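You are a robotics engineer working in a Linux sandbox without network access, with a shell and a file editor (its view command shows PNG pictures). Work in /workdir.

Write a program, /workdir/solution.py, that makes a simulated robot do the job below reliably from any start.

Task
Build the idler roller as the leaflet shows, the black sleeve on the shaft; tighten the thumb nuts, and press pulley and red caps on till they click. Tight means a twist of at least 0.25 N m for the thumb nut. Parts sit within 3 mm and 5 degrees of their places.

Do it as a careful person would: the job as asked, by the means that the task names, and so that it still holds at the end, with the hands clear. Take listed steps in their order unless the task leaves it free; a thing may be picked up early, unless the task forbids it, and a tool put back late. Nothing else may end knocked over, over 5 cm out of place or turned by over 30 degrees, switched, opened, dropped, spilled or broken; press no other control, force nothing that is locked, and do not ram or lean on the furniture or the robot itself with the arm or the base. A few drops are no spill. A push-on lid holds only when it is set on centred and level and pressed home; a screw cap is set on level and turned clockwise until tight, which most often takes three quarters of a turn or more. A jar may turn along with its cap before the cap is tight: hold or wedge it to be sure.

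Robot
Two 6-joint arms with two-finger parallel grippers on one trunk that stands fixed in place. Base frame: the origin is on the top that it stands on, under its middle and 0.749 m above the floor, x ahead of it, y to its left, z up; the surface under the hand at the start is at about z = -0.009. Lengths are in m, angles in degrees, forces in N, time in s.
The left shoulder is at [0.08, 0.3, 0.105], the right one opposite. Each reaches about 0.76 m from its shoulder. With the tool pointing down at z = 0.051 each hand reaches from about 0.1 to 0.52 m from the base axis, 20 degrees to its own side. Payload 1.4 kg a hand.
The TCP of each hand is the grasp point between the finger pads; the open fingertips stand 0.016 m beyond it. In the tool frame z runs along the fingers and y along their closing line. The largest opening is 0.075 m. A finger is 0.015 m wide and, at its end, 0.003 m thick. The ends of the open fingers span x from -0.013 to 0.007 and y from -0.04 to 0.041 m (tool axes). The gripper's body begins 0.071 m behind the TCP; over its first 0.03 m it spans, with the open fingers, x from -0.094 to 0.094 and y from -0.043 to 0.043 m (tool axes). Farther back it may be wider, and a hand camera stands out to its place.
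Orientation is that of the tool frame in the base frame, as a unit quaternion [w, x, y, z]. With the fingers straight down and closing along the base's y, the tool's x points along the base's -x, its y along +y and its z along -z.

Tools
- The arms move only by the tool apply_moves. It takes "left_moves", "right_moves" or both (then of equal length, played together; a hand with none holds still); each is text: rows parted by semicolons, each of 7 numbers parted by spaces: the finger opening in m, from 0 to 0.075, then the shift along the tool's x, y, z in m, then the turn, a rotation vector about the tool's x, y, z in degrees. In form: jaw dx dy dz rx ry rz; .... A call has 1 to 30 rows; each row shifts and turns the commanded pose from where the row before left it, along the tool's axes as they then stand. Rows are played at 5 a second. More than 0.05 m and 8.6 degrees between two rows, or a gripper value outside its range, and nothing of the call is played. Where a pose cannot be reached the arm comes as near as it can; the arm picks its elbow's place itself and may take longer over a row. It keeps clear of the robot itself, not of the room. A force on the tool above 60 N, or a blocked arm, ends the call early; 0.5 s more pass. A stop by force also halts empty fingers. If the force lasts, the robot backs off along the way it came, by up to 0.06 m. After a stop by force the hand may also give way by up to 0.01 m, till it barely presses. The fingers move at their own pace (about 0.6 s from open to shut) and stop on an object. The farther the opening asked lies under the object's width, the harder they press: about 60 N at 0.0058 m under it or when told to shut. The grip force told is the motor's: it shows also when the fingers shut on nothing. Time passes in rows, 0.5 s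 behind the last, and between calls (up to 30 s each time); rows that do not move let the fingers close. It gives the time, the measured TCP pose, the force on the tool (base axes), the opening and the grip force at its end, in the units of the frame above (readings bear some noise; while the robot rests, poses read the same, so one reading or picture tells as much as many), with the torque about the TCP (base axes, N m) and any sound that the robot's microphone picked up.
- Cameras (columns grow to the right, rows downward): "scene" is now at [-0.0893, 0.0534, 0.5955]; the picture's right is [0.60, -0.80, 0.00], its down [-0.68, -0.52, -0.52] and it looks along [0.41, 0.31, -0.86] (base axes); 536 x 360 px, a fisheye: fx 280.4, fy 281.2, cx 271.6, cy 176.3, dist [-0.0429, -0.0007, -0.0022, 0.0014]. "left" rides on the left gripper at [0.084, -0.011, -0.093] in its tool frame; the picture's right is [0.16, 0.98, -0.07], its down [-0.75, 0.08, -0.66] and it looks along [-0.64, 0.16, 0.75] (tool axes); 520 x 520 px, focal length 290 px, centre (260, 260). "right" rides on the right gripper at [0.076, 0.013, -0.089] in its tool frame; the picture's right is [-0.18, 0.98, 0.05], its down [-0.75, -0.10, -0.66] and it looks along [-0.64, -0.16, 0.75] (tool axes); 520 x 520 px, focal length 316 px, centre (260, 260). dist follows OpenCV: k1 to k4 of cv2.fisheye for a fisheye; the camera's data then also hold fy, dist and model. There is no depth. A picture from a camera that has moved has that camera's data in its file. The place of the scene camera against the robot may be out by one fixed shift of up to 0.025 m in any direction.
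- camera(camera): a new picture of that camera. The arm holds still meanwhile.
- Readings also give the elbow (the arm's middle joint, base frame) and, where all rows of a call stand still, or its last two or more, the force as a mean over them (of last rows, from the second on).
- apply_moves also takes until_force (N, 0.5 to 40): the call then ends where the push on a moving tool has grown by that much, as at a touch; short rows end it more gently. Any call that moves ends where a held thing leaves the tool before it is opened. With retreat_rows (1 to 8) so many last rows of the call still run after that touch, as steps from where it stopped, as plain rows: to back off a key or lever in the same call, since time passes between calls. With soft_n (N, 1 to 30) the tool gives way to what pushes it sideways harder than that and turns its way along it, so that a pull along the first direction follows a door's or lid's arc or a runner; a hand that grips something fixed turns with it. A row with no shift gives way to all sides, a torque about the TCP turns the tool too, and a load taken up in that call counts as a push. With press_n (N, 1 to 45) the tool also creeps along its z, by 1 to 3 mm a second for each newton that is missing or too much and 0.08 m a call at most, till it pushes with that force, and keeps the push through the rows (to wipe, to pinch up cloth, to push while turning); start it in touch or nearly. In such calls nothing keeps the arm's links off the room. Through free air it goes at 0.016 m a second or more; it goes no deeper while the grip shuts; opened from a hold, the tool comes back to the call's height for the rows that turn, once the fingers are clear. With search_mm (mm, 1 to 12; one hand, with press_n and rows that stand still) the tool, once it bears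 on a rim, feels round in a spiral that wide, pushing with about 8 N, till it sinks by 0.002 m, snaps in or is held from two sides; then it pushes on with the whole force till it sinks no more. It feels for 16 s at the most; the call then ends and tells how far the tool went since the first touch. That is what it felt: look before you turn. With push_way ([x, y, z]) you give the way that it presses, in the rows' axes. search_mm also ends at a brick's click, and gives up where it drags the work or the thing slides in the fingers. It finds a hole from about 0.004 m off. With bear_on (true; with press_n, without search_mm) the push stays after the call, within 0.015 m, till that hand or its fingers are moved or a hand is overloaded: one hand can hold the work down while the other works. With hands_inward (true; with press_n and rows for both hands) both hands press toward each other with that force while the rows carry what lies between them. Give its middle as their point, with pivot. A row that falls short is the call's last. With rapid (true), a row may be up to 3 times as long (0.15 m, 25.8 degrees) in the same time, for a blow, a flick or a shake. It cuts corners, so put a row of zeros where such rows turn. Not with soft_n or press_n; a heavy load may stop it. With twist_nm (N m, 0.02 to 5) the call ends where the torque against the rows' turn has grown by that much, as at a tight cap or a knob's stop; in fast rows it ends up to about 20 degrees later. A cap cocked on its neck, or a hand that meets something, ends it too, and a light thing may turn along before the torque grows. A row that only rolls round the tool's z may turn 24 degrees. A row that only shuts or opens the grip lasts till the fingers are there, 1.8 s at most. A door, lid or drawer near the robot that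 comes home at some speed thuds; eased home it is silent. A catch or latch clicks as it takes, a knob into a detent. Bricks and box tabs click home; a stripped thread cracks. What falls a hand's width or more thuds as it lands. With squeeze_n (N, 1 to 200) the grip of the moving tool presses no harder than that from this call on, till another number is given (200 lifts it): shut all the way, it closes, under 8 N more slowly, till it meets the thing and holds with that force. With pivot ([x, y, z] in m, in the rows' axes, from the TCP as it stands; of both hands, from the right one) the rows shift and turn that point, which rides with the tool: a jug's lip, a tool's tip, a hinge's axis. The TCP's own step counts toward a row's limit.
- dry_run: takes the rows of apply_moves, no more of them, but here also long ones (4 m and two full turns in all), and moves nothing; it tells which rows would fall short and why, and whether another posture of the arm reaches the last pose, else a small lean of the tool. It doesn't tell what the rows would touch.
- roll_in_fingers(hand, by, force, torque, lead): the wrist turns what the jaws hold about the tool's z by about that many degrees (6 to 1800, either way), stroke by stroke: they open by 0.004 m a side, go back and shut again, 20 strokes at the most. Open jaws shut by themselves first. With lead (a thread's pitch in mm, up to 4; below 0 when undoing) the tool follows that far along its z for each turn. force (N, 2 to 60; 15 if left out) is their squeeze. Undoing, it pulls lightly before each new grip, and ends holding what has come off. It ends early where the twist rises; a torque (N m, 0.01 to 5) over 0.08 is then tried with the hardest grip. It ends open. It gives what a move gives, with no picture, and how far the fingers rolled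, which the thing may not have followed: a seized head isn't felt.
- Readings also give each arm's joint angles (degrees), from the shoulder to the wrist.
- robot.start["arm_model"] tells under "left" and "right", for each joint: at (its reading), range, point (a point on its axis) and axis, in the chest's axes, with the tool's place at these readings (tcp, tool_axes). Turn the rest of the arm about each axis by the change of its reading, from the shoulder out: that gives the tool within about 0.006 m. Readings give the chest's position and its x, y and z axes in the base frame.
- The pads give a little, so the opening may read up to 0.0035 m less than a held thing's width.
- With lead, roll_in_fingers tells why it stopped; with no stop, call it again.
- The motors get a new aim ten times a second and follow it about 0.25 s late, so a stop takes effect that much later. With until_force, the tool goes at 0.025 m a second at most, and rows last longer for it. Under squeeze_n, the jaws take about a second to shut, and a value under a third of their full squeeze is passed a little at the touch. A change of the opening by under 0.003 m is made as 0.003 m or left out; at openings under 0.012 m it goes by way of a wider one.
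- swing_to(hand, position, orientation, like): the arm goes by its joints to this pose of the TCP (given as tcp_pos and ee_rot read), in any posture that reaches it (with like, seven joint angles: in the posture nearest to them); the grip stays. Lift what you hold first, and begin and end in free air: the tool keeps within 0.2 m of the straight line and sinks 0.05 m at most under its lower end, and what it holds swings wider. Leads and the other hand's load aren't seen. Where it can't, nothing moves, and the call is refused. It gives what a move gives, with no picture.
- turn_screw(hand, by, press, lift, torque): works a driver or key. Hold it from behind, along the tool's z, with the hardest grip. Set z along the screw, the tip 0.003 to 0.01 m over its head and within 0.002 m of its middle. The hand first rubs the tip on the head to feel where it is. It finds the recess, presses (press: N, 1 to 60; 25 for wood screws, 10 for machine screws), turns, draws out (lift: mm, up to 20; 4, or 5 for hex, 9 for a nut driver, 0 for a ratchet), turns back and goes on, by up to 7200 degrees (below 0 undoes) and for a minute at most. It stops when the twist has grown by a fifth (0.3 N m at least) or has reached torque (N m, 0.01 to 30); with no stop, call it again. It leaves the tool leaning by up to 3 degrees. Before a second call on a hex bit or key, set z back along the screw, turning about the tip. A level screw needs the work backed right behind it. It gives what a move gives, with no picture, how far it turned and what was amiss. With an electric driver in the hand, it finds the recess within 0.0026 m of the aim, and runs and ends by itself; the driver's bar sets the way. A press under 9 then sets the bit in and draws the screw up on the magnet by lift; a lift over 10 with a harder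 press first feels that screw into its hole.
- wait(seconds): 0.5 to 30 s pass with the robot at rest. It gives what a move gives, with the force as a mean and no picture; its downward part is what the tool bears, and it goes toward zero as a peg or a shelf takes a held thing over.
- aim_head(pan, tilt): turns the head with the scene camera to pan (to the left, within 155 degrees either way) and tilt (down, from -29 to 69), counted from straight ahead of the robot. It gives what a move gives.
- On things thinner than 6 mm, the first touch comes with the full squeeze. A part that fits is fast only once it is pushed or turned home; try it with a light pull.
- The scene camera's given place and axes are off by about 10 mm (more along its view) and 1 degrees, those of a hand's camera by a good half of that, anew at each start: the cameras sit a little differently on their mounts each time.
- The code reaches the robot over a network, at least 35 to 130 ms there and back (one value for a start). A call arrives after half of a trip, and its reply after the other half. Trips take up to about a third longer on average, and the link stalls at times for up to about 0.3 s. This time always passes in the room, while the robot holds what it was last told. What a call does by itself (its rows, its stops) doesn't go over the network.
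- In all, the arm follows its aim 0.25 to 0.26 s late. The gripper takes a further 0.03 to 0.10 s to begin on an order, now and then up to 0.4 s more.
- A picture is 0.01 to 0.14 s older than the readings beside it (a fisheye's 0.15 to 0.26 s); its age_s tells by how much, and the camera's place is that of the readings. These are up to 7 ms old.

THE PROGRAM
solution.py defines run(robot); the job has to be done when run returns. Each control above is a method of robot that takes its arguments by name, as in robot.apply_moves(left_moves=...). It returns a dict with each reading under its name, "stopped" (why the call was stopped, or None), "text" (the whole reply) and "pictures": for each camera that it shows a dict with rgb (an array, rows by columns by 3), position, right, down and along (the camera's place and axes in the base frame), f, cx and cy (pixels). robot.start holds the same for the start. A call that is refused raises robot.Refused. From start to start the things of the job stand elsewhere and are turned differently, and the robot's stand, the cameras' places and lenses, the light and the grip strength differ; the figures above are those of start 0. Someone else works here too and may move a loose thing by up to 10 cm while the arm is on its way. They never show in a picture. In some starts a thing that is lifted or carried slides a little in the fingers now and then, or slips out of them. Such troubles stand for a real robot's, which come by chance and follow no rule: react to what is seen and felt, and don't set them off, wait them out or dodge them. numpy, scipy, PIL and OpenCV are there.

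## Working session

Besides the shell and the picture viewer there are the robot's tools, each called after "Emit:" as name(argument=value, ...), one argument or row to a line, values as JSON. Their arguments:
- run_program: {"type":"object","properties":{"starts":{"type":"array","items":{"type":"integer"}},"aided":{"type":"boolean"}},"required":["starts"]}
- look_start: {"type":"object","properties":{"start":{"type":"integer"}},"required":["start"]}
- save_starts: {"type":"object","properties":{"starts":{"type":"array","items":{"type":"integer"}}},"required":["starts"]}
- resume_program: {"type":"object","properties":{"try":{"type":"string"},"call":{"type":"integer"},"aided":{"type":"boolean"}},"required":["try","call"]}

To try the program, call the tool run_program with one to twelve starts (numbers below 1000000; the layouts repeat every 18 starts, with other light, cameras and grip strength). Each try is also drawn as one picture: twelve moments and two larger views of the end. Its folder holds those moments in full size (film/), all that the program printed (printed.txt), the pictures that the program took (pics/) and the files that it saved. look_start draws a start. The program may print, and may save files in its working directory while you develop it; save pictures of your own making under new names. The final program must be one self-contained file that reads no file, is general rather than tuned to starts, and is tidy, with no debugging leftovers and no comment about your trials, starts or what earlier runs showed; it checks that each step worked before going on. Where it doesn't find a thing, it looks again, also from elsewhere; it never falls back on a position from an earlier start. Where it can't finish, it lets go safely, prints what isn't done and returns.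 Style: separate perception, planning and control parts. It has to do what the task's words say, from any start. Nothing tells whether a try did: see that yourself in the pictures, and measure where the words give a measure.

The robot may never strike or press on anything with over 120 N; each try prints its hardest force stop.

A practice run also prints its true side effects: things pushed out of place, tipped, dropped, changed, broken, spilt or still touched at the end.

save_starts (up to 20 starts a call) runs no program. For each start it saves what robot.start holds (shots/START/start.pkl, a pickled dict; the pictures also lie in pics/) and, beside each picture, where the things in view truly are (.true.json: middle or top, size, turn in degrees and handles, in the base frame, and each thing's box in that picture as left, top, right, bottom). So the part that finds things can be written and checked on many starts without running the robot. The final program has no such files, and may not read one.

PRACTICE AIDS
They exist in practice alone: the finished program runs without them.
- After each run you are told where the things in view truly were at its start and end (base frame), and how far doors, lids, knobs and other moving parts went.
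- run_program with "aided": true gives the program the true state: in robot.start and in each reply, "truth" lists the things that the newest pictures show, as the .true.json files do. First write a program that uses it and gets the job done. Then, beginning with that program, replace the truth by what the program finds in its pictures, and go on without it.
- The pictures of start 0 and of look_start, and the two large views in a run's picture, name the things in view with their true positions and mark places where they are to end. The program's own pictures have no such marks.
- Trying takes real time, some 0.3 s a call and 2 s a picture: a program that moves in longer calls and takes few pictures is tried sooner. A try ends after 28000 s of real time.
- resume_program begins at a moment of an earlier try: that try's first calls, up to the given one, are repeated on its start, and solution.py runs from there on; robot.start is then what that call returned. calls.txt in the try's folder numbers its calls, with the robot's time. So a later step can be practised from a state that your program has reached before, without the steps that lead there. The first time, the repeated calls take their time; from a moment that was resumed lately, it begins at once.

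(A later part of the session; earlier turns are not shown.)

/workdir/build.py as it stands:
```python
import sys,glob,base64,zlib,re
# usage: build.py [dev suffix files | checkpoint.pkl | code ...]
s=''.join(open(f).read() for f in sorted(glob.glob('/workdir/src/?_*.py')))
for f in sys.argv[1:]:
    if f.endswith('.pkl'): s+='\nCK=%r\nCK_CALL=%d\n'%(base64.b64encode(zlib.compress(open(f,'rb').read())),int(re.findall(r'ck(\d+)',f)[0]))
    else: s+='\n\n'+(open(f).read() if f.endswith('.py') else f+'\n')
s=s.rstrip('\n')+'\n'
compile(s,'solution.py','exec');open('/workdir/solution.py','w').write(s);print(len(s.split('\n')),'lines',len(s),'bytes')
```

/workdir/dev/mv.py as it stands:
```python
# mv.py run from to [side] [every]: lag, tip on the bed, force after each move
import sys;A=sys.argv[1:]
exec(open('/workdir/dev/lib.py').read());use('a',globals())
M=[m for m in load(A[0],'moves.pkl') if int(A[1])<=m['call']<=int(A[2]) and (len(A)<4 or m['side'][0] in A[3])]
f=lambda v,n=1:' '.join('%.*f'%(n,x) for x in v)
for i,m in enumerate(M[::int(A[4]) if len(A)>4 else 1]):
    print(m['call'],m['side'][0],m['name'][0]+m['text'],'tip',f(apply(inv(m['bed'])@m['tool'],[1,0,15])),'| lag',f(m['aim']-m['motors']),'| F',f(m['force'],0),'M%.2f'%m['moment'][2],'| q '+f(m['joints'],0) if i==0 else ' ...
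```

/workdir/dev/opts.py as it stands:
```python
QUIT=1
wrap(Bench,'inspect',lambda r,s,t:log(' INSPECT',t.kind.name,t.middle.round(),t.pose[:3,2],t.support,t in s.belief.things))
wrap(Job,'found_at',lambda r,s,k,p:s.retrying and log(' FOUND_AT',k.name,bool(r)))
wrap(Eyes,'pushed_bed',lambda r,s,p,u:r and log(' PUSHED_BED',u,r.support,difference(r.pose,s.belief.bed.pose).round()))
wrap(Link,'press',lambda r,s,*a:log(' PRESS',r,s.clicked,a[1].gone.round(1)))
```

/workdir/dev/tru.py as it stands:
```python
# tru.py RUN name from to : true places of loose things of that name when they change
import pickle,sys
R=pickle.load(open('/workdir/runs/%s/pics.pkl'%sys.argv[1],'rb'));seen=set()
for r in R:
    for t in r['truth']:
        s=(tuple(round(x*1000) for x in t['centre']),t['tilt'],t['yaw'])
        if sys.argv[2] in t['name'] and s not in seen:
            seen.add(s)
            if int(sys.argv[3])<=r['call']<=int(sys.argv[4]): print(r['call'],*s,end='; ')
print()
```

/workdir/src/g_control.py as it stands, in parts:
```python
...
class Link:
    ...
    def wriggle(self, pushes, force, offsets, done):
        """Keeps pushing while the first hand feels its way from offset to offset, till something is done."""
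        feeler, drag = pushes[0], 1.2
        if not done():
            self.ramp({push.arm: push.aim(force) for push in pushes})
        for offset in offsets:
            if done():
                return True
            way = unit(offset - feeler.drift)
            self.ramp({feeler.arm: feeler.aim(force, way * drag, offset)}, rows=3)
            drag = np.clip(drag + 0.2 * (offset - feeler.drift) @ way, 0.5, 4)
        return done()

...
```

Emit:
resume_program(
  try="058_start102",
  call=693,
  aided=true,
)

```text
start 102: the program ran to its end; ended at 1178 s after 21 calls; force stops 0; side effects: idler nut3 is still touched; picture: runs/063_start102/film.png
truly, at the start (base frame, m): bearing bed middle [0.243, -0.221, 0.025], turned -107.0 degrees; bearing shell middle [0.168, 0.14, 0.008], turned 84.0 degrees; bearing shell middle [0.195, 0.088, 0.007], turned 94.0 degrees; bearing shell middle [0.177, 0.04, 0.008], turned 67.0 degrees; bearing shell middle [0.22, -0.016, 0.008], turned -173.0 degrees; idler shaft middle [0.343, 0.072, 0.015], turned 4.0 degrees; roller sleeve middle [0.274, 0.113, 0.019], turned 4.0 degrees; bearing cap middle [0.301, -0.502, 0.012], turned 169.0 degrees; belt pulley middle [0.28, 0.011, 0.019], turned 4.0 degrees; thumb nut middle [0.186, -0.473, 0.01], turned 63.0 degrees; thumb nut middle [0.178, -0.527, 0.01], turned 162.0 degrees; thumb nut middle [0.147, -0.614, 0.01], turned -49.0 degrees; idler roller leaflet middle [0.505, -0.395, 0.13], turned -94.0 degrees; idler shaft tray middle [0.264, 0.066, 0.008], turned -86.0 degrees; idler cap tray middle [0.23, -0.522, 0.003], turned -99.0 degrees
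truly, at the end (base frame, m): bearing bed middle [0.241, -0.221, 0.025], turned -109.0 degrees; bearing shell middle [0.258, -0.171, 0.023], turned -109.0 degrees; bearing shell middle [0.224, -0.271, 0.037], turned 71.0 degrees; bearing shell middle [0.259, -0.171, 0.037], turned -108.0 degrees; idler shaft middle [0.24, -0.225, 0.03], turned 161.0 degrees; roller sleeve middle [0.241, -0.222, 0.029], turned 161.0 degrees; bearing cap middle [0.259, -0.171, 0.042], turned 71.0 degrees; bearing cap middle [0.224, -0.271, 0.042], turned -109.0 degrees; belt pulley middle [0.217, -0.294, 0.03], turned 161.0 degrees; thumb nut middle [0.198, -0.407, 0.01], turned 137.0 degrees; thumb nut middle [0.186, -0.473, 0.01], turned 63.0 degrees; thumb nut middle [0.249, -0.279, 0.051], turned 109.0 degrees; thumb nut middle [0.2, -0.262, 0.057], turned 108.0 degrees; idler cap tray middle [0.23, -0.522, 0.003], turned -99.0 degrees; idler roller leaflet middle [0.505, -0.395, 0.13], turned -94.0 degrees; idler shaft tray middle [0.264, 0.066, 0.008], turned -86.0 degrees
~~~~^^^^^^^^^^
TypeError: <lambda>() got an unexpected keyword argument 'aside'
```

```bash
cd /workdir && grep -n "'lower'" dev/*.py | cut -c1-260; sed -i "/'lower'/s/offsets:/offsets,**k:/" dev/opts.py dev/harness.py; grep -n "'lower'" dev/*.py | cut -c1-260
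```

```text
dev/harness.py:118:wrap(Hands,'lower',lambda r,s,arm,carried,place,*a:log('  lower',r,difference(s.place_of(arm,carried),place).round(1)))
dev/nuts.py:10:        if 'lower' in l: o+=' L%.1f'%v(l.split('lower')[1])[2]
dev/harness.py:118:wrap(Hands,'lower',lambda r,s,arm,carried,place,*a:log('  lower',r,difference(s.place_of(arm,carried),place).round(1)))
dev/nuts.py:10:        if 'lower' in l: o+=' L%.1f'%v(l.split('lower')[1])[2]
```

```bash
cd /workdir && sed -i "118s/place,\*a:/place,*a,**k:/" dev/harness.py && sed -n '100,135p' dev/harness.py | cut -c1-200; grep -n "reconcile" dev/harness.py dev/opts.py | cut -c1-200; python build.py dev/harness.py dev/opts.py runs/058_start102/ck0693.pkl "STOP=12" "ATTEMPTS=3"
```

```text
    DV.robot=robot=Proxy(robot);b=None
    try:
        b=DV.bench=restore(robot) if 'CK' in globals() else Job(robot)
        def once(robot):
            global Job
            Job=_Job;return b
        if 'main' in globals(): main(b)
        Job=once;_run(robot)
    except Stop: pass
    except Exception: log('CRASH',traceback.format_exc()[-1500:]);_print(traceback.format_exc()[-80:])
    log('END cpu',time.process_time()-DV.t0);pickle.dump(DV.pics,open('pics.pkl','wb'));pickle.dump(DV.moves,open('moves.pkl','wb'))
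def _n0(s,step,**k): DV.nj=s.joints;DV.na=s.aim-s.motors
def verbose(): wrap(Arm,'nudge',lambda r,s,step,**k:log('      nudge',step.round(2),'got',(s.joints-DV.nj).round(2),'lead',DV.na.round(1),(s.aim-s.motors).round(1)),_n0)
def forces(): return [np.round(DV.last[s+'_force']) for s in SIDES]
wrap(Planner,'first_leg',lambda r,s,*a:r and log(' LEG' if len(a)<4 else ' LOWLEG',r.thing.kind.name,r.thing.middle.round(),r.side,[i for i,g in enumerate(r.thing.kind.grasps) if np.allclose(g,r.grasp
wrap(Hands,'grip',lambda r,s,arm,thing,grasp,width:log('  grip',arm.width,width,difference(r,inv(grasp)).round(1)))
wrap(Hands,'align',lambda r,s,arm,thing,*a:tr(s,thing))
wrap(Hands,'measure',lambda r,s,arm,thing,*a,**k:(log('  measure',r,thing.kind.name,thing.place[:3,3].round(1)),tr(s,thing)))
wrap(Hands,'lower',lambda r,s,arm,carried,place,*a,**k:log('  lower',r,difference(s.place_of(arm,carried),place).round(1)))
wrap(Link,'ramp',lambda r,s,aims,**k:log('    ramp',*[(a.side[0],apply(inv(a.belief.bed.pose)@a.tool,FINGERTIPS).round(1).tolist()) for a in aims],*forces()))
wrap(Eyes,'better_pose',lambda r,s,p,t,f:r is not None and log(' BETTER',t.kind.name,f and f.support,difference(r,t.pose).round()))
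def _h0(s,p,arm,t): DV.hp=arm.held[t].pose
wrap(Eyes,'follow_held',lambda r,s,p,arm,t:r and max(gap(arm.held[t].pose,DV.hp))>5 and log(' HELD',t.kind.name,r.support,difference(arm.held[t].pose,DV.hp).round()),_h0)
DV.moves=[]
_call=Link.call
def call(s,name,paths,**k):
    try: _call(s,name,paths,**k)
    finally:
        for a in paths: DV.moves.append(dict(call=DV.calls,name=name,side=a.side,aim=a.aim,motors=a.motors,joints=a.joints,tool=a.tool,bed=a.belief.bed.pose,width=a.width,force=DV.last[a.side+'_force'
Link.call=call
def _ra(s):
    DV.ra=s.aim-s.motors
wrap(Arm,'renew_aim',lambda r,s:abs(DV.ra-(s.aim-s.motors)).max()>1 and log(' AIM',s.side,DV.ra.round(1),(s.aim-s.motors).round(1)),_ra)
wrap(Job,'twist',lambda r,s,arm,path,*w:log('  twist',r,len(path),*w,arm.moment,arm.width))
3193 lines 449157 bytes
```

Emit:
resume_program(
  try="058_start102",
  call=693,
  aided=true,
)

```text
start 102: the program ran to its end; ended at 1675 s after 356 calls; force stops 0; side effects: the hand isn't clear of idler nut3; picture: runs/064_start102/film.png
truly, at the start (base frame, m): bearing bed middle [0.243, -0.221, 0.025], turned -107.0 degrees; bearing shell middle [0.168, 0.14, 0.008], turned 84.0 degrees; bearing shell middle [0.195, 0.088, 0.007], turned 94.0 degrees; bearing shell middle [0.177, 0.04, 0.008], turned 67.0 degrees; bearing shell middle [0.22, -0.016, 0.008], turned -173.0 degrees; idler shaft middle [0.343, 0.072, 0.015], turned 4.0 degrees; roller sleeve middle [0.274, 0.113, 0.019], turned 4.0 degrees; bearing cap middle [0.301, -0.502, 0.012], turned 169.0 degrees; belt pulley middle [0.28, 0.011, 0.019], turned 4.0 degrees; thumb nut middle [0.186, -0.473, 0.01], turned 63.0 degrees; thumb nut middle [0.178, -0.527, 0.01], turned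 162.0 degrees; thumb nut middle [0.147, -0.614, 0.01], turned -49.0 degrees; idler roller leaflet middle [0.505, -0.395, 0.13], turned -94.0 degrees; idler shaft tray middle [0.264, 0.066, 0.008], turned -86.0 degrees; idler cap tray middle [0.23, -0.522, 0.003], turned -99.0 degrees
truly, at the end (base frame, m): bearing bed middle [0.263, -0.291, 0.025], turned -172.0 degrees; bearing shell middle [0.315, -0.284, 0.023], turned -172.0 degrees; bearing shell middle [0.21, -0.299, 0.037], turned 8.0 degrees; bearing shell middle [0.315, -0.284, 0.037], turned -172.0 degrees; idler shaft middle [0.258, -0.292, 0.03], turned -82.0 degrees; roller sleeve middle [0.262, -0.292, 0.029], turned 98.0 degrees; bearing cap middle [0.314, -0.284, 0.042], turned 8.0 degrees; bearing cap middle [0.21, -0.298, 0.042], turned -173.0 degrees; belt pulley middle [0.186, -0.302, 0.03], turned 97.0 degrees; thumb nut middle [0.198, -0.407, 0.01], turned 137.0 degrees; thumb nut middle [0.214, -0.324, 0.051], turned 46.0 degrees; thumb nut middle [0.207, -0.273, 0.051], turned -4.0 degrees; idler cap tray middle [0.23, -0.522, 0.003], turned -99.0 degrees; idler roller leaflet middle [0.505, -0.395, 0.13], turned -94.0 degrees; idler shaft tray middle [0.264, 0.066, 0.008], turned -86.0 degrees
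```

```bash
cd /workdir && grep -v "  p[0-9]\|settle\|ramp" runs/064_start102/log.txt | cut -c1-170 | head -120; python dev/tru.py 064_start102 "bearing bed" 693 1100 | awk 'NR%3==0' | cut -c1-120 | head -50
```

```text
 693    0.0 == STEP 11 the near right thumb nut
 693    0.0  LEG thumb nut [ 152. -610.   11.] right [5] None
 704 1160.7   grip 22.0 22.65 [-0.2  0.  -0.1  0.   0.   0. ]
 713 1174.1   TRUTH thumb nut [ 51.2 -25.7  69. ] 111.0 2 belief [ 51.7 -24.5  68.6]
 714 1177.5   lower True [ 1.  -0.4 -1.5 -2.3 -2.3 -2.3]
 718 1181.5   measure True thumb nut [ 53.3 -25.9  50.6]
 718 1181.5   TRUTH thumb nut [ 52.4 -26.4  60. ] 110.0 0 belief [ 53.2 -25.6  59.8]
 721 1187.5   measure True thumb nut [ 52.4 -25.8  49.7]
 721 1187.5   TRUTH thumb nut [ 52.4 -26.4  60. ] 110.0 0 belief [ 52.4 -25.8  58.9]
 724 1191.8   measure True thumb nut [ 52.5 -25.8  49.8]
 724 1191.8   TRUTH thumb nut [ 52.4 -26.4  60. ] 110.0 0 belief [ 52.5 -25.8  59.1]
 726 1195.0   grip 21.8 22.67 [ 0.4  0.  -0.1  0.   0.   0. ]
 727 1198.1   twist 0.07 11 False 0 [0.09 0.05 0.07] 21.7
 731 1203.9   measure True thumb nut [ 52.4 -25.8  49.8]
 731 1203.9   TRUTH thumb nut [ 52.4 -26.4  59. ] 30.0 0 belief [ 52.4 -25.8  59. ]
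 733 1207.1   grip 22.0 22.67 [0.4 0.  0.1 0.  0.  0. ]
 734 1210.0   twist 0.05 11 False 0 [0.04 0.12 0.05] 22.0
 738 1215.8   measure True thumb nut [ 52.4 -25.8  49.8]
 738 1215.8   TRUTH thumb nut [ 52.4 -26.4  59. ] -51.0 0 belief [ 52.4 -25.8  59. ]
 740 1219.4   grip 21.7 22.68 [ 0.4  0.  -0.2  0.   0.   0. ]
 741 1222.5   twist 0.08 11 False 0 [0.   0.11 0.08] 21.7
 745 1228.3   measure True thumb nut [ 52.4 -25.8  49.7]
 745 1228.3   TRUTH thumb nut [ 52.4 -26.4  59. ] -130.0 0 belief [ 52.4 -25.8  59. ]
 747 1231.5   grip 21.8 22.68 [ 0.5  0.  -0.4  0.   0.   0. ]
 748 1234.4   twist 0.08 11 False 0 [0.09 0.12 0.08] 21.7
 752 1240.2   measure True thumb nut [ 52.5 -25.8  49.7]
 752 1240.2   TRUTH thumb nut [ 52.4 -26.4  59. ] 149.0 0 belief [ 52.5 -25.8  59. ]
 754 1243.3   grip 22.0 22.69 [1.1 0.  0.1 0.  0.  0. ]
 755 1246.4   twist 0.09 11 False 0 [0.06 0.13 0.09] 22.0
 759 1252.2   measure True thumb nut [ 52.5 -25.8  49.7]
 759 1252.2   TRUTH thumb nut [ 52.4 -26.4  59. ] 69.0 0 belief [ 52.5 -25.8  58.9]
 761 1255.4   grip 21.7 22.69 [-0.2  0.  -0.6  0.   0.   0. ]
 762 1258.4   twist 0.08 11 False 0 [0.08 0.1  0.08] 21.7
 766 1264.2   measure True thumb nut [ 52.5 -25.8  49.6]
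 766 1264.2   TRUTH thumb nut [ 52.4 -26.4  58. ] -10.0 0 belief [ 52.5 -25.8  58.9]
 768 1267.4   grip 21.7 22.69 [ 0.7  0.  -0.   0.   0.   0. ]
 769 1270.5   twist 0.07 11 False 0 [0.09 0.13 0.07] 21.7
 773 1276.4   measure True thumb nut [ 52.5 -25.9  49.5]
 773 1276.4   TRUTH thumb nut [ 52.4 -26.4  58. ] -91.0 0 belief [ 52.5 -25.9  58.7]
 775 1279.6   grip 22.0 22.69 [-0.3  0.  -0.3  0.   0.   0. ]
 776 1282.7   twist 0.06 11 False 0 [0.08 0.15 0.06] 22.0
 780 1288.5   measure True thumb nut [ 52.5 -25.8  49.4]
 780 1288.5   TRUTH thumb nut [ 52.4 -26.4  58. ] -172.0 0 belief [ 52.5 -25.9  58.6]
 782 1291.7   grip 21.7 22.7 [ 0.3  0.  -0.8  0.   0.   0. ]
 783 1294.7   twist 0.09 11 False 0 [0.01 0.06 0.09] 21.7
 787 1300.5   measure True thumb nut [ 52.5 -25.9  49.2]
 787 1300.5   TRUTH thumb nut [ 52.4 -26.4  58. ] 109.0 0 belief [ 52.5 -25.9  58.5]
 789 1303.7   grip 21.7 22.7 [ 1.2  0.  -0.6  0.   0.   0. ]
 790 1306.8   twist 0.07 11 False 0 [-0.07  0.07  0.07] 21.7
 794 1312.6   measure True thumb nut [ 52.5 -25.9  49.1]
 794 1312.6   TRUTH thumb nut [ 52.4 -26.4  58. ] 28.0 0 belief [ 52.5 -25.9  58.3]
 796 1315.8   grip 22.1 22.7 [ 0.2  0.  -0.5  0.   0.   0. ]
 797 1318.9   twist 0.09 11 False 0 [-0.1   0.16  0.09] 22.0
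 801 1324.8   measure True thumb nut [ 52.5 -25.9  49. ]
 801 1324.8   TRUTH thumb nut [ 52.4 -26.4  57. ] -52.0 0 belief [ 52.5 -25.9  58.2]
 803 1328.0   grip 21.8 22.7 [0.1 0.  0.1 0.  0.  0. ]
 807 1333.0   twist 0.09 11 True 0 [-0.02  0.17  0.09] 21.7
 811 1338.9   measure True thumb nut [ 52.5 -25.9  48.8]
 811 1338.9   TRUTH thumb nut [ 52.4 -26.4  57. ] -132.0 0 belief [ 52.5 -25.9  58.1]
 813 1342.1   grip 21.7 22.71 [ 0.3  0.  -0.7  0.   0.   0. ]
 817 1347.1   twist 0.11 11 True 0 [-0.02  0.17  0.08] 21.7
 821 1352.9   measure True thumb nut [ 52.5 -25.9  48.6]
 821 1352.9   TRUTH thumb nut [ 52.4 -26.4  57. ] 148.0 0 belief [ 52.4 -25.9  57.9]
 823 1356.1   grip 22.0 22.71 [0.7 0.  0.3 0.  0.  0. ]
 827 1361.2   twist 0.1 11 True 0 [-0.15  0.23  0.1 ] 22.0
 831 1367.0   measure True thumb nut [ 52.5 -25.9  48.5]
 831 1367.0   TRUTH thumb nut [ 52.4 -26.4  57. ] 67.0 0 belief [ 52.5 -25.9  57.7]
 833 1370.1   grip 21.7 22.71 [ 0.8  0.  -0.4  0.   0.   0. ]
 837 1375.2   twist 0.1 11 True 0 [0.01 0.17 0.08] 21.7
 841 1381.2   measure True thumb nut [ 52.5 -25.9  48.2]
 841 1381.2   TRUTH thumb nut [ 52.4 -26.4  57. ] -12.0 0 belief [ 52.5 -25.9  57.5]
 843 1384.4   grip 21.7 22.71 [-0.1  0.   0.   0.   0.   0. ]
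 847 1389.6   twist 0.11 11 True 0 [0.06 0.17 0.07] 21.6
 851 1395.4   measure True thumb nut [ 52.5 -25.9  48.1]
 851 1395.4   TRUTH thumb nut [ 52.4 -26.4  56. ] -95.0 0 belief [ 52.5 -25.9  57.3]
 853 1398.6   grip 22.0 22.71 [ 0.3  0.  -0.1  0.   0.   0. ]
 857 1403.8   twist 0.07 11 True 0 [0.11 0.21 0.07] 22.0
 861 1409.9   measure True thumb nut [ 52.5 -25.9  47.9]
 861 1409.9   TRUTH thumb nut [ 53.4 -26.   56. ] -175.0 0 belief [ 52.5 -25.9  57.2]
 863 1413.1   grip 21.8 22.71 [ 0.4  0.  -0.5  0.   0.   0. ]
 867 1418.1   twist 0.08 11 True 0 [-0.13  0.2   0.05] 21.8
 871 1424.0   measure True thumb nut [ 52.5 -25.9  47.8]
 871 1424.0   TRUTH thumb nut [ 53.4 -26.   56. ] 105.0 0 belief [ 52.5 -25.9  57.1]
 873 1427.2   grip 21.6 22.71 [ 0.6  0.  -0.6  0.   0.   0. ]
 877 1432.3   twist 0.09 11 True 0 [-0.15  0.09  0.08] 21.6
 881 1438.1   measure True thumb nut [ 52.5 -25.8  47.7]
 881 1438.1   TRUTH thumb nut [ 53.4 -26.   56. ] 24.0 0 belief [ 52.5 -25.8  56.9]
 883 1441.3   grip 22.0 22.72 [ 0.   0.  -0.3  0.   0.   0. ]
 887 1446.3   twist 0.11 11 True 0 [-0.01  0.11  0.11] 21.8
 891 1452.2   measure True thumb nut [ 52.5 -25.9  47.4]
 891 1452.2   TRUTH thumb nut [ 53.4 -26.   55. ] -57.0 0 belief [ 52.5 -25.9  56.7]
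 894 1456.6   grip 22.0 22.72 [-0.7  0.  -1.   0.   0.   0. ]
 898 1461.7   twist 0.09 11 True 0 [-0.08  0.17  0.08] 22.0
 902 1467.5   measure True thumb nut [ 52.5 -25.9  47.3]
 902 1467.5   TRUTH thumb nut [ 53.4 -26.   55. ] -137.0 0 belief [ 52.5 -25.9  56.6]
 904 1470.7   grip 21.6 22.72 [-0.5  0.  -0.3  0.   0.   0. ]
 908 1475.6   twist 0.09 11 True 0 [-0.03  0.19  0.06] 21.6
 912 1481.4   measure True thumb nut [ 52.5 -25.9  47.1]
 912 1481.4   TRUTH thumb nut [ 53.4 -26.   55. ] 143.0 0 belief [ 52.5 -25.9  56.4]
 915 1485.9   grip 21.8 22.72 [ 0.1  0.  -0.2  0.   0.   0. ]
 919 1490.7   twist 0.1 11 True 0 [0.09 0.16 0.08] 21.8
 923 1496.5   measure True thumb nut [ 52.5 -25.9  46.9]
 923 1496.5   TRUTH thumb nut [ 52.4 -26.4  55. ] 61.0 0 belief [ 52.5 -25.9  56.1]
 925 1499.7   grip 22.0 22.72 [ 0.2  0.  -0.5  0.   0.   0. ]
 929 1504.9   twist 0.11 11 True 0 [-0.14  0.16  0.11] 22.0
 933 1511.1   measure True thumb nut [ 52.5 -25.9  46.7]
 933 1511.1   TRUTH thumb nut [ 52.4 -26.4  55. ] -20.0 0 belief [ 52.5 -25.9  55.9]
 935 1514.3   grip 21.7 22.72 [-0.2  0.  -0.4  0.   0.   0. ]
 939 1519.5   twist 0.09 11 True 0 [-0.17  0.2   0.09] 21.7
 943 1525.4   measure True thumb nut [ 52.5 -25.9  46.5]
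 943 1525.4   TRUTH thumb nut [ 53.4 -26.   54. ] -100.0 0 belief [ 52.5 -25.9  55.7]
 945 1528.5   grip 21.8 22.72 [-0.3  0.  -0.4  0.   0.   0. ]
 949 1533.7   twist 0.07 11 True 0 [-0.07  0.11  0.04] 21.7
 953 1539.5   measure True thumb nut [ 52.4 -25.9  46.2]
 953 1539.5   TRUTH thumb nut [ 53.4 -26.   54. ] 179.0 0 belief [ 52.4 -25.9  55.5]
 955 1542.7   grip 22.0 22.72 [ 0.   0.  -0.2  0.   0.   0. ]
 959 1547.7   twist 0.11 11 True 0 [-0.21  0.1   0.11] 22.0
 963 1553.5   measure True thumb nut [ 52.5 -25.9  46. ]
 963 1553.5   TRUTH thumb nut [ 53.4 -26.   54. ] 99.0 0 belief [ 52.5 -25.9  55.2]
 965 1556.7   grip 21.7 22.73 [0.6 0.  0.1 0.  0.  0. ]
```

```bash
cd /workdir && awk '$1>=990' runs/064_start102/log.txt | grep -v "settle\|ramp" | cut -c1-150 | head -70; cat dev/tru.py; python dev/mv.py 064_start102 1010 1050 r 1 | cut -c1-200
```

```text
 991 1589.5     p40 bed NOT SEEN s0.11 v0.44 [-1.7 -3.3 -1.2 -0.2  0.3 -0.2] m7
 991 1589.5   measure False thumb nut [ 52.5 -25.9  45.9]
 991 1589.5   TRUTH thumb nut [ 52.6 -25.7  54. ] 37.0 0 belief [ 52.5 -25.9  55.1]
 994 1592.6     p41 bed NOT SEEN s0.12 v0.47 [-5.1 -3.1 -1.1 -0.2  0.4  0.6] m11
 994 1592.6   measure False thumb nut [ 52.5 -25.9  45.9]
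 994 1592.6   TRUTH thumb nut [ 52.6 -25.7  54. ] 37.0 0 belief [ 52.5 -25.9  55.1]
 997 1595.7     p42 bed NOT SEEN s0.13 v0.48 [-6.7 -3.7 -0.2 -0.1  0.2  0.4] m13
 997 1595.7   measure False thumb nut [ 52.5 -25.9  45.9]
 997 1595.7   TRUTH thumb nut [ 52.6 -25.7  54. ] 37.0 0 belief [ 52.5 -25.9  55.1]
 997 1595.7 PRINT Trouble with the near right thumb nut: the nut does not run down to the cap.
 997 1595.7    at screw_on_nut:2933 < persist:2652
1002 1604.5     p43 bed NOT SEEN s0.15 v0.54 [-9.7 -2.6 -0.6 -0.1  0.3 -1.3] m23
1002 1604.5  PUSHED_BED 0 0.55 [ 15. -23.  -0.   0.  -0. -25.]
1002 1604.5     p43 bed ok s0.55 v0.60 [ 14.7 -22.9   0.    0.1  -0.1 -24.9] m24
1005 1611.8     p44 bed ok s0.78 v0.31 [-0.1 -0.6 -0.1 -0.  -0.  -0.2] m0
1005 1611.8     p44 thumb nut ok s0.65 v0.98 [-0.5  0.9 -3.9  2.5  2.4  0. ] m1
1005 1611.8   measure True thumb nut [ 52.8 -25.8  46.8]
1005 1611.8   TRUTH thumb nut [ 52.6 -25.7  54. ] 37.0 0 belief [ 52.9 -25.3  56.1]
1005 1611.8  FOUND_AT thumb nut True
1008 1616.7     p45 bed ok s0.81 v0.30 [-0.   1.3  0.3  0.2 -0.1  0.3] m2
1008 1616.7     p45 thumb nut ok s0.82 v0.94 [ 0.5  0.3 -3.1  0.2  0.  -0. ] m1
1008 1616.7   measure True thumb nut [ 52.7 -26.   47.6]
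1008 1616.7   TRUTH thumb nut [ 52.6 -25.7  54. ] 37.0 0 belief [ 52.7 -26.   56.9]
1011 1621.2     p46 bed ok s0.81 v0.36 [-0.7 -0.6 -0.3 -0.1  0.1 -0.4] m1
1011 1621.2     p46 thumb nut ok s0.86 v0.86 [  0.7   1.2 -10.5   0.    0.4   0. ] m6
1011 1621.2   measure True thumb nut [ 52.6 -25.9  47.1]
1011 1621.2   TRUTH thumb nut [ 52.6 -25.7  54. ] 37.0 0 belief [ 52.6 -25.9  56.3]
1013 1624.3   grip 21.6 22.73 [-0.5  0.   0.3  0.   0.   0. ]
1016 1627.9   twist 0.48 11 True 0 [0.06 0.21 0.48] 21.6
1021 1633.6     p47 bed NOT SEEN s0.20 v0.31 [ 1.8 -1.3  0.4  0.  -0.1 -0.3] m4
1021 1633.6   measure False thumb nut [ 52.7 -26.   47. ]
1021 1633.6   TRUTH thumb nut [ 53.3 -25.8  54. ] 10.0 0 belief [ 52.7 -26.   56.2]
1022 1633.6     p48 bed NOT SEEN s0.20 v0.35 [ 1.8 -3.  -0.3 -0.1  0.  -0.6] m5
1022 1633.6   measure False thumb nut [ 52.7 -26.   47. ]
1022 1633.6   TRUTH thumb nut [ 53.3 -25.8  54. ] 10.0 0 belief [ 52.7 -26.   56.2]
1022 1633.6 PRINT Trouble with the near right thumb nut: the nut is not seen on its stud.
1022 1633.6    at turn_down:2989 < screw_on_nut:2922 < persist:2652
1028 1644.5     p49 bed NOT SEEN s0.14 v0.33 [-3.4 -1.1 -0.6 -0.1  0.2 -0. ] m3
1028 1644.5     p49 bed NOT SEEN s0.38 v0.45 [ 12.1 -28.    1.    0.1  -0.2 -24.2] m12
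1031 1649.7     p50 bed NOT SEEN s0.17 v0.66 [ 12.8 -42.1  -0.4  -0.    0.2   1.3] m3
1031 1649.7     p50 bed ok s0.51 v0.70 [  5.6 -30.2  -0.4   0.    0.  -24.6] m6
1034 1654.6     p51 bed ok s0.83 v0.50 [ 0.1  0.  -0.   0.1  0.1  0.1] m0
1034 1654.6     p51 thumb nut ok s0.85 v0.95 [-0.1  0.4 -2.8  2.1  0.4  0. ] m1
1034 1654.6   measure True thumb nut [ 53.3 -25.6  46.8]
1034 1654.6   TRUTH thumb nut [ 53.3 -25.8  54. ] 10.0 0 belief [ 53.4 -25.2  56. ]
1034 1654.6  FOUND_AT thumb nut True
1037 1659.3     p52 bed ok s0.82 v0.27 [ 0.2  1.1  0.1  0.  -0.  -0.1] m1
1037 1659.3     p52 thumb nut ok s0.85 v0.91 [ 0.4 -0.1 -2.7  0.4  0.   0. ] m1
1037 1659.3   measure True thumb nut [ 52.7 -25.9  47.1]
1037 1659.3   TRUTH thumb nut [ 53.3 -25.8  54. ] 10.0 0 belief [ 52.7 -25.9  56.4]
1040 1663.8     p53 bed ok s0.78 v0.43 [-1.1 -0.4 -0.5 -0.   0.1 -0.2] m1
1040 1663.8     p53 thumb nut ok s0.85 v0.93 [ 0.1  0.5 -5.9  0.1 -0.   0. ] m2
1040 1663.8   measure True thumb nut [ 52.8 -26.   46.5]
1040 1663.8   TRUTH thumb nut [ 53.3 -25.8  54. ] 10.0 0 belief [ 52.8 -26.   55.8]
1042 1667.0   grip 21.7 22.74 [-0.3  0.  -0.2  0.   0.   0. ]
1043 1668.6   twist 0.6 11 True 0 [ 0.02 -0.25  0.6 ] 21.7
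1048 1673.9     p54 bed NOT SEEN s0.19 v0.42 [-3.7 -4.1 -0.6 -0.2  0.2 -0.7] m15
1048 1673.9   measure False thumb nut [ 52.7 -26.   46.5]
1048 1673.9   TRUTH thumb nut [ 52.9 -25.6  54. ] -4.0 0 belief [ 52.7 -26.   55.8]
1049 1673.9     p55 bed NOT SEEN s0.20 v0.41 [-5.2 -4.  -0.5 -0.2  0.2 -0.8] m14
1049 1673.9   measure False thumb nut [ 52.7 -26.   46.5]
1049 1673.9   TRUTH thumb nut [ 52.9 -25.6  54. ] -4.0 0 belief [ 52.7 -26.   55.8]
1049 1673.9 PRINT Trouble with the near right thumb nut: the nut is not seen on its stud.
1049 1673.9    at turn_down:2989 < screw_on_nut:2922 < persist:2652
1049 1673.9 == RESULT 11 False she[-52.5   0.3  26. ]/0 she[53.6  0.5 40. ]/180 she[-52.5   0.3  40. ]/180 sha[ 5.1  0.3 33. ]/90 sle[ 1.1  0.9 32. ]/
1049 1673.9 END cpu 26.62
# tru.py RUN name from to : true places of loose things of that name when they change
import pickle,sys
R=pickle.load(open('/workdir/runs/%s/pics.pkl'%sys.argv[1],'rb'));seen=set()
for r in R:
    for t in r['truth']:
        s=(tuple(round(x*1000) for x in t['centre']),t['tilt'],t['yaw'])
        if sys.argv[2] in t['name'] and s not in seen:
            seen.add(s)
            if int(sys.argv[3])<=r['call']<=int(sys.argv[4]): print(r['call'],*s,end='; ')
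print()
1010 r aJ tip 52.2 -24.3 68.4 | lag 0.3 -0.9 0.9 -0.7 -1.0 1.2 | F 1 2 1 M-0.06 | q 58 -10 45 -16 -23 51
1012 r aJ tip 54.0 -23.0 59.0 | lag 0.2 0.8 0.7 -0.8 -1.0 0.7 | F 1 -1 1 M0.00 
1013 r aJ tip 53.8 -22.9 59.0 | lag 0.2 0.8 0.7 -0.8 -1.0 0.6 | F -0 0 1 M0.07 
1014 r aJ tip 53.8 -21.0 57.7 | lag -0.7 1.3 -0.0 -3.1 6.4 -4.3 | F 2 -2 6 M0.40 
1015 r aJ tip 55.1 -20.2 57.8 | lag -0.6 1.1 -0.1 -3.1 6.7 -4.3 | F 2 -2 6 M0.38 
1016 r aJ tip 57.0 -19.8 57.8 | lag -0.4 1.5 -0.4 -3.0 6.8 -4.4 | F 2 -2 6 M0.48 
1017 r aJ tip 57.1 -19.1 58.4 | lag -0.1 -0.1 -0.2 0.2 0.3 -0.2 | F 0 2 1 M0.07 
1018 r aJ tip 57.1 -19.1 58.4 | lag -0.1 -0.1 -0.2 0.2 0.3 -0.2 | F 0 -1 0 M0.04 
1019 r s tip 57.1 -19.1 58.4 | lag -0.1 -0.1 -0.2 0.2 0.3 -0.2 | F -0 -1 -1 M0.06 
1020 r aJ tip 52.8 -24.3 67.3 | lag 0.2 -0.9 0.8 -0.6 -1.0 1.2 | F 2 2 1 M-0.07 
1024 r aJ tip 52.6 -24.1 67.3 | lag 0.2 -0.9 0.7 -0.6 -0.9 1.2 | F 1 2 1 M-0.06 
1025 r aJ tip 53.0 -23.4 97.6 | lag -0.2 -0.7 -1.1 0.7 -0.8 0.7 | F -1 1 -2 M-0.06 
1026 r s tip 53.0 -23.4 97.7 | lag -0.3 -0.7 -1.1 0.7 -0.8 0.7 | F -1 0 -2 M-0.03 
1027 r aJ tip 22.9 11.4 152.1 | lag -0.1 -0.7 -0.9 0.6 0.6 -1.0 | F -1 0 -3 M0.07 
1029 r s tip 22.9 11.4 152.1 | lag -0.1 -0.7 -0.9 0.5 0.6 -0.9 | F 0 -0 -2 M0.02 
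1030 r aJ tip 27.5 40.5 137.2 | lag -0.3 -0.4 0.7 -0.6 0.7 1.1 | F 2 -0 1 M-0.07 
1032 r s tip 1.9 18.0 137.5 | lag -0.3 -0.4 0.7 -0.5 0.7 1.0 | F 1 1 2 M-0.06 
1033 r aJ tip 53.9 -3.5 116.0 | lag 0.4 -0.4 0.7 0.6 -0.9 -0.9 | F 2 -1 0 M0.03 
1035 r s tip 54.1 -3.8 116.0 | lag 0.3 -0.4 0.7 0.6 -0.9 -0.9 | F 2 1 1 M0.03 
1036 r aJ tip 54.9 -24.3 87.6 | lag 0.2 0.8 -1.1 1.0 -0.9 -0.9 | F -1 -3 -1 M0.01 
1038 r aJ tip 55.5 -24.9 62.0 | lag 0.0 0.5 0.5 -0.8 0.7 -0.6 | F 0 -1 1 M0.03 
1039 r aJ tip 52.0 -25.1 67.3 | lag 0.3 -0.8 0.8 -0.6 -1.3 0.9 | F 1 2 1 M-0.05 
1041 r aJ tip 52.9 -22.5 58.1 | lag 0.1 0.2 0.7 -0.8 -1.1 0.7 | F -1 -0 1 M-0.06 
1042 r aJ tip 52.4 -22.6 58.0 | lag 0.1 0.2 0.7 -0.7 -1.0 0.7 | F -0 1 2 M0.09 
1043 r aJ tip 50.9 -19.9 57.0 | lag -0.7 0.9 -0.1 -3.0 6.9 -3.8 | F -0 -3 7 M0.60 
1044 r aJ tip 50.6 -19.0 57.9 | lag -0.1 -0.2 -0.2 0.0 0.3 -0.1 | F 0 2 0 M0.15 
1045 r aJ tip 50.5 -19.1 58.0 | lag -0.1 -0.2 -0.1 0.0 0.3 -0.1 | F -0 -0 -1 M0.02 
1046 r s tip 50.5 -19.1 58.0 | lag -0.1 -0.2 -0.1 0.0 0.3 -0.1 | F 0 0 -2 M0.03 
1047 r aJ tip 51.7 -23.8 66.6 | lag 0.5 -0.8 0.7 -0.5 -1.1 0.7 | F 2 2 0 M-0.04 
```

```bash
cd /workdir && awk '$1>=963 && $1<=991' runs/064_start102/log.txt | grep -v "ramp" | cut -c1-150 | head -70; python dev/mv.py 064_start102 955 990 r 1 | cut -c1-120; echo; tail -22 runs/061_start102/log.txt | cut -c1-150
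```

```text
 963 1553.5     p38 bed ok s0.82 v0.33 [ 0.   0.1  0.2  0.  -0.  -0. ] m0
 963 1553.5     p38 thumb nut ok s0.88 v0.93 [ 0.1  0.1 -0.1 -0.2 -0.1 -0. ] m0
 963 1553.5   measure True thumb nut [ 52.5 -25.9  46. ]
 963 1553.5   TRUTH thumb nut [ 53.4 -26.   54. ] 99.0 0 belief [ 52.5 -25.9  55.2]
 964 1555.0    settle True 1 [ 0.6  0.3  0.2 -0.2  0.   0.8]
 965 1556.7   grip 21.7 22.73 [0.6 0.  0.1 0.  0.  0. ]
 969 1561.0   twist 0.63 11 True 0 [-0.06  0.09  0.63] 21.6
 974 1566.9     p39 bed ok s0.84 v0.26 [-0.1 -0.2  0.2  0.   0.  -0.1] m0
 974 1566.9     p39 thumb nut ok s0.90 v0.91 [ 0.   0.1  0.4 -0.1 -0.  -0. ] m0
 974 1566.9   measure True thumb nut [ 52.5 -25.9  45.9]
 974 1566.9   TRUTH thumb nut [ 53.4 -26.   54. ] 66.0 0 belief [ 52.5 -25.9  55.1]
 977 1570.9    settle True 3 [ 0.3 -0.2  0.7 -0.  -0.3  0.5]
 978 1572.6   grip 21.8 22.73 [0.3 0.  0.7 0.  0.  0. ]
 984 1579.0   twist 0.39 11 True 1 [0.04 0.05 0.39] 21.6
 991 1589.5     p40 bed NOT SEEN s0.11 v0.44 [-1.7 -3.3 -1.2 -0.2  0.3 -0.2] m7
 991 1589.5   measure False thumb nut [ 52.5 -25.9  45.9]
 991 1589.5   TRUTH thumb nut [ 52.6 -25.7  54. ] 37.0 0 belief [ 52.5 -25.9  55.1]
955 r aJ tip 53.8 -28.6 57.4 | lag -0.0 0.8 0.3 -0.4 -0.7 -0.5 | F 4 -1 4 M0.03 | q 8 13 26 -8 4 -6
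956 r aJ tip 52.8 -27.0 55.7 | lag -0.7 -0.2 1.1 -6.5 0.2 -0.5 | F 4 0 8 M0.08 
957 r aJ tip 51.9 -27.3 55.7 | lag -0.6 0.2 0.8 -6.3 0.2 -0.5 | F 3 -2 9 M0.09 
958 r aJ tip 51.3 -27.1 55.7 | lag -0.4 0.1 0.8 -6.4 0.3 -1.0 | F 1 -3 9 M0.09 
959 r aJ tip 51.3 -26.7 55.5 | lag -0.3 0.1 0.9 -6.5 0.3 -1.6 | F -0 -3 9 M0.11 
960 r aJ tip 50.7 -28.0 56.6 | lag -0.3 -0.1 -0.2 -0.3 0.2 0.1 | F 0 -4 2 M0.00 
961 r aJ tip 50.6 -27.9 56.6 | lag -0.3 -0.1 -0.2 -0.3 0.2 0.1 | F 0 -2 1 M0.02 
962 r aJ tip 53.5 -29.5 65.7 | lag -0.2 0.6 -1.2 1.3 -0.8 1.1 | F -3 -0 -0 M-0.05 
964 r aJ tip 53.5 -28.0 57.2 | lag -0.2 0.8 0.3 -0.3 -0.7 1.1 | F 1 -0 2 M-0.04 
965 r aJ tip 53.5 -27.9 57.1 | lag -0.1 0.8 0.3 -0.3 -0.8 1.1 | F -0 0 2 M0.00 
966 r aJ tip 53.1 -26.3 55.2 | lag -0.8 -0.2 1.1 -6.3 0.1 -1.5 | F 4 1 9 M0.29 
967 r aJ tip 52.7 -26.9 54.8 | lag -0.9 -0.1 0.9 -6.2 0.0 -2.1 | F 3 0 9 M0.35 
968 r aJ tip 52.4 -27.0 54.9 | lag -0.9 0.1 0.8 -6.0 -0.0 -2.5 | F 4 -2 8 M0.39 
969 r aJ tip 52.4 -26.9 54.8 | lag -1.1 -0.0 1.0 -6.1 0.1 -3.1 | F 4 -0 10 M0.63 
970 r aJ tip 52.3 -28.5 56.0 | lag -0.2 -0.1 -0.3 -0.2 0.1 0.1 | F 1 -2 2 M0.08 
971 r aJ tip 52.3 -28.6 56.1 | lag -0.3 -0.1 -0.3 -0.2 0.1 -0.0 | F -0 -0 1 M0.00 
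972 r s tip 52.3 -28.6 56.2 | lag -0.2 -0.1 -0.3 -0.2 0.1 -0.0 | F -0 0 -1 M-0.02 
973 r aJ tip 54.0 -28.1 67.8 | lag 0.2 0.6 -0.7 0.8 -0.8 1.0 | F -3 -0 -0 M-0.07 
975 r aJ tip 53.6 -27.0 58.5 | lag 0.3 0.7 0.8 -0.7 -0.6 1.0 | F -0 -1 2 M-0.04 
976 r aJ tip 53.0 -27.6 56.8 | lag 0.3 0.5 0.8 -0.6 0.9 0.7 | F -0 -1 2 M-0.01 
977 r aJ tip 53.0 -28.2 57.7 | lag 0.2 -1.2 0.8 -0.6 0.9 -0.7 | F 2 -1 -0 M0.08 
978 r aJ tip 53.0 -28.2 57.7 | lag 0.3 -1.2 0.8 -0.6 1.0 -0.7 | F 3 -1 0 M0.02 
979 r aJ tip 52.4 -26.8 56.0 | lag -0.9 -0.4 1.4 -6.6 0.1 -0.9 | F 4 3 8 M0.23 
980 r aJ tip 53.2 -27.2 55.6 | lag -1.0 -0.6 1.3 -6.6 -0.1 -2.3 | F 3 2 7 M0.34 
981 r aJ tip 53.2 -26.5 55.5 | lag -0.6 -0.3 1.2 -6.4 -0.3 -2.7 | F 3 -0 8 M0.29 
982 r aJ tip 53.4 -25.2 55.6 | lag -0.7 -0.3 1.5 -6.3 0.0 -3.0 | F 3 -2 9 M0.33 
983 r aJ tip 53.7 -24.7 55.6 | lag -0.5 -0.3 1.6 -6.3 0.2 -3.0 | F 3 -2 8 M0.34 
984 r aJ tip 53.1 -25.7 55.5 | lag -0.7 -0.0 1.3 -6.2 0.2 -2.8 | F 3 -2 10 M0.39 
985 r aJ tip 52.9 -27.1 56.8 | lag -0.2 -0.1 -0.2 -0.2 0.1 -0.1 | F 0 -2 2 M0.10 
986 r aJ tip 52.9 -27.0 56.8 | lag -0.1 -0.1 -0.2 -0.2 0.1 -0.1 | F -0 -1 -1 M0.00 
987 r aJ tip 52.9 -27.0 56.8 | lag -0.1 -0.1 -0.2 -0.2 0.1 -0.1 | F -1 -1 -1 M0.00 
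988 r aJ tip 53.2 -28.2 88.3 | lag -0.2 -0.9 -1.0 0.8 0.1 -0.1 | F 0 -0 -1 M0.01 
989 r s tip 53.2 -28.2 88.4 | lag -0.2 -0.9 -1.0 0.8 0.1 -0.1 | F -0 0 -1 M0.00 
990 r aJ tip 34.8 -12.2 100.0 | lag 0.3 -0.6 0.8 -0.6 -0.7 0.9 | F 3 -0 0 M-0.07 

 968 1553.8     p37 bed ok s0.85 v0.33 [-0.2 -0.1  0.1 -0.  -0.  -0. ] m0
 968 1553.8     p37 thumb nut ok s0.85 v0.93 [ 0.   0.  -0.1 -0.1 -0.2 -0. ] m0
 968 1553.8   measure True thumb nut [ 52.5 -25.9  46. ]
 968 1553.8   TRUTH thumb nut [ 52.4 -26.4  54. ] 98.0 0 belief [ 52.5 -25.9  55.3]
 969 1555.3    settle True 1 [-0.3  0.   0.2 -0.1  0.   0.4]
 970 1556.9   grip 21.8 22.72 [-0.3  0.   0.1  0.   0.   0. ]
 972 1559.4   twist 0.44 11 True 0 [-0.08  0.    0.44] 21.6
 977 1565.5     p38 bed ok s0.86 v0.32 [ 0.2  0.1  0.1 -0.  -0.  -0. ] m0
 977 1565.5     p38 thumb nut ok s0.88 v0.92 [ 0.   0.   0.2 -0.1 -0.1  0. ] m0
 977 1565.5   measure True thumb nut [ 52.5 -25.9  46. ]
 977 1565.5   TRUTH thumb nut [ 52.4 -26.4  54. ] 79.0 0 belief [ 52.5 -25.9  55.3]
 979 1568.3    settle True 2 [-0.3 -0.1  0.8 -0.  -0.7 -0.1]
 980 1569.9   grip 21.7 22.72 [-0.2  0.   0.6  0.   0.   0. ]
 982 1572.3   twist 0.52 11 True 1 [-0.19  0.11  0.52] 21.7
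 987 1578.3  AIM right [-0.1 -1.2 -1.   1.1 -0.  -0.1] [-0.1 -1.2 -0.9 -0.8 -0.  -0.1]
 989 1582.0     p39 bed ok s0.82 v0.41 [-0.7  0.   0.  -0.   0.  -0.1] m0
 989 1582.0     p39 thumb nut ok s0.82 v1.00 [-0.2 -0.5 -1.5  0.3  0.   0. ] m1
 989 1582.0   measure True thumb nut [ 52.5 -25.9  43.4]
 989 1582.0   TRUTH thumb nut [ 52.4 -26.4  54. ] 73.0 0 belief [ 52.5 -25.9  52.7]
 989 1582.0 == RESULT 11 True she[-52.8  -0.2  26. ]/0 she[52.8  0.2 26. ]/0 she[52.8  0.2 40. ]/180 she[-52.8  -0.2  40. ]/180 sha[ 4.4 -0.6 33. ]/90
 989 1582.0 == CHECKPOINT the near right thumb nut cpu 10.52
 989 1582.0 END cpu 10.52
```

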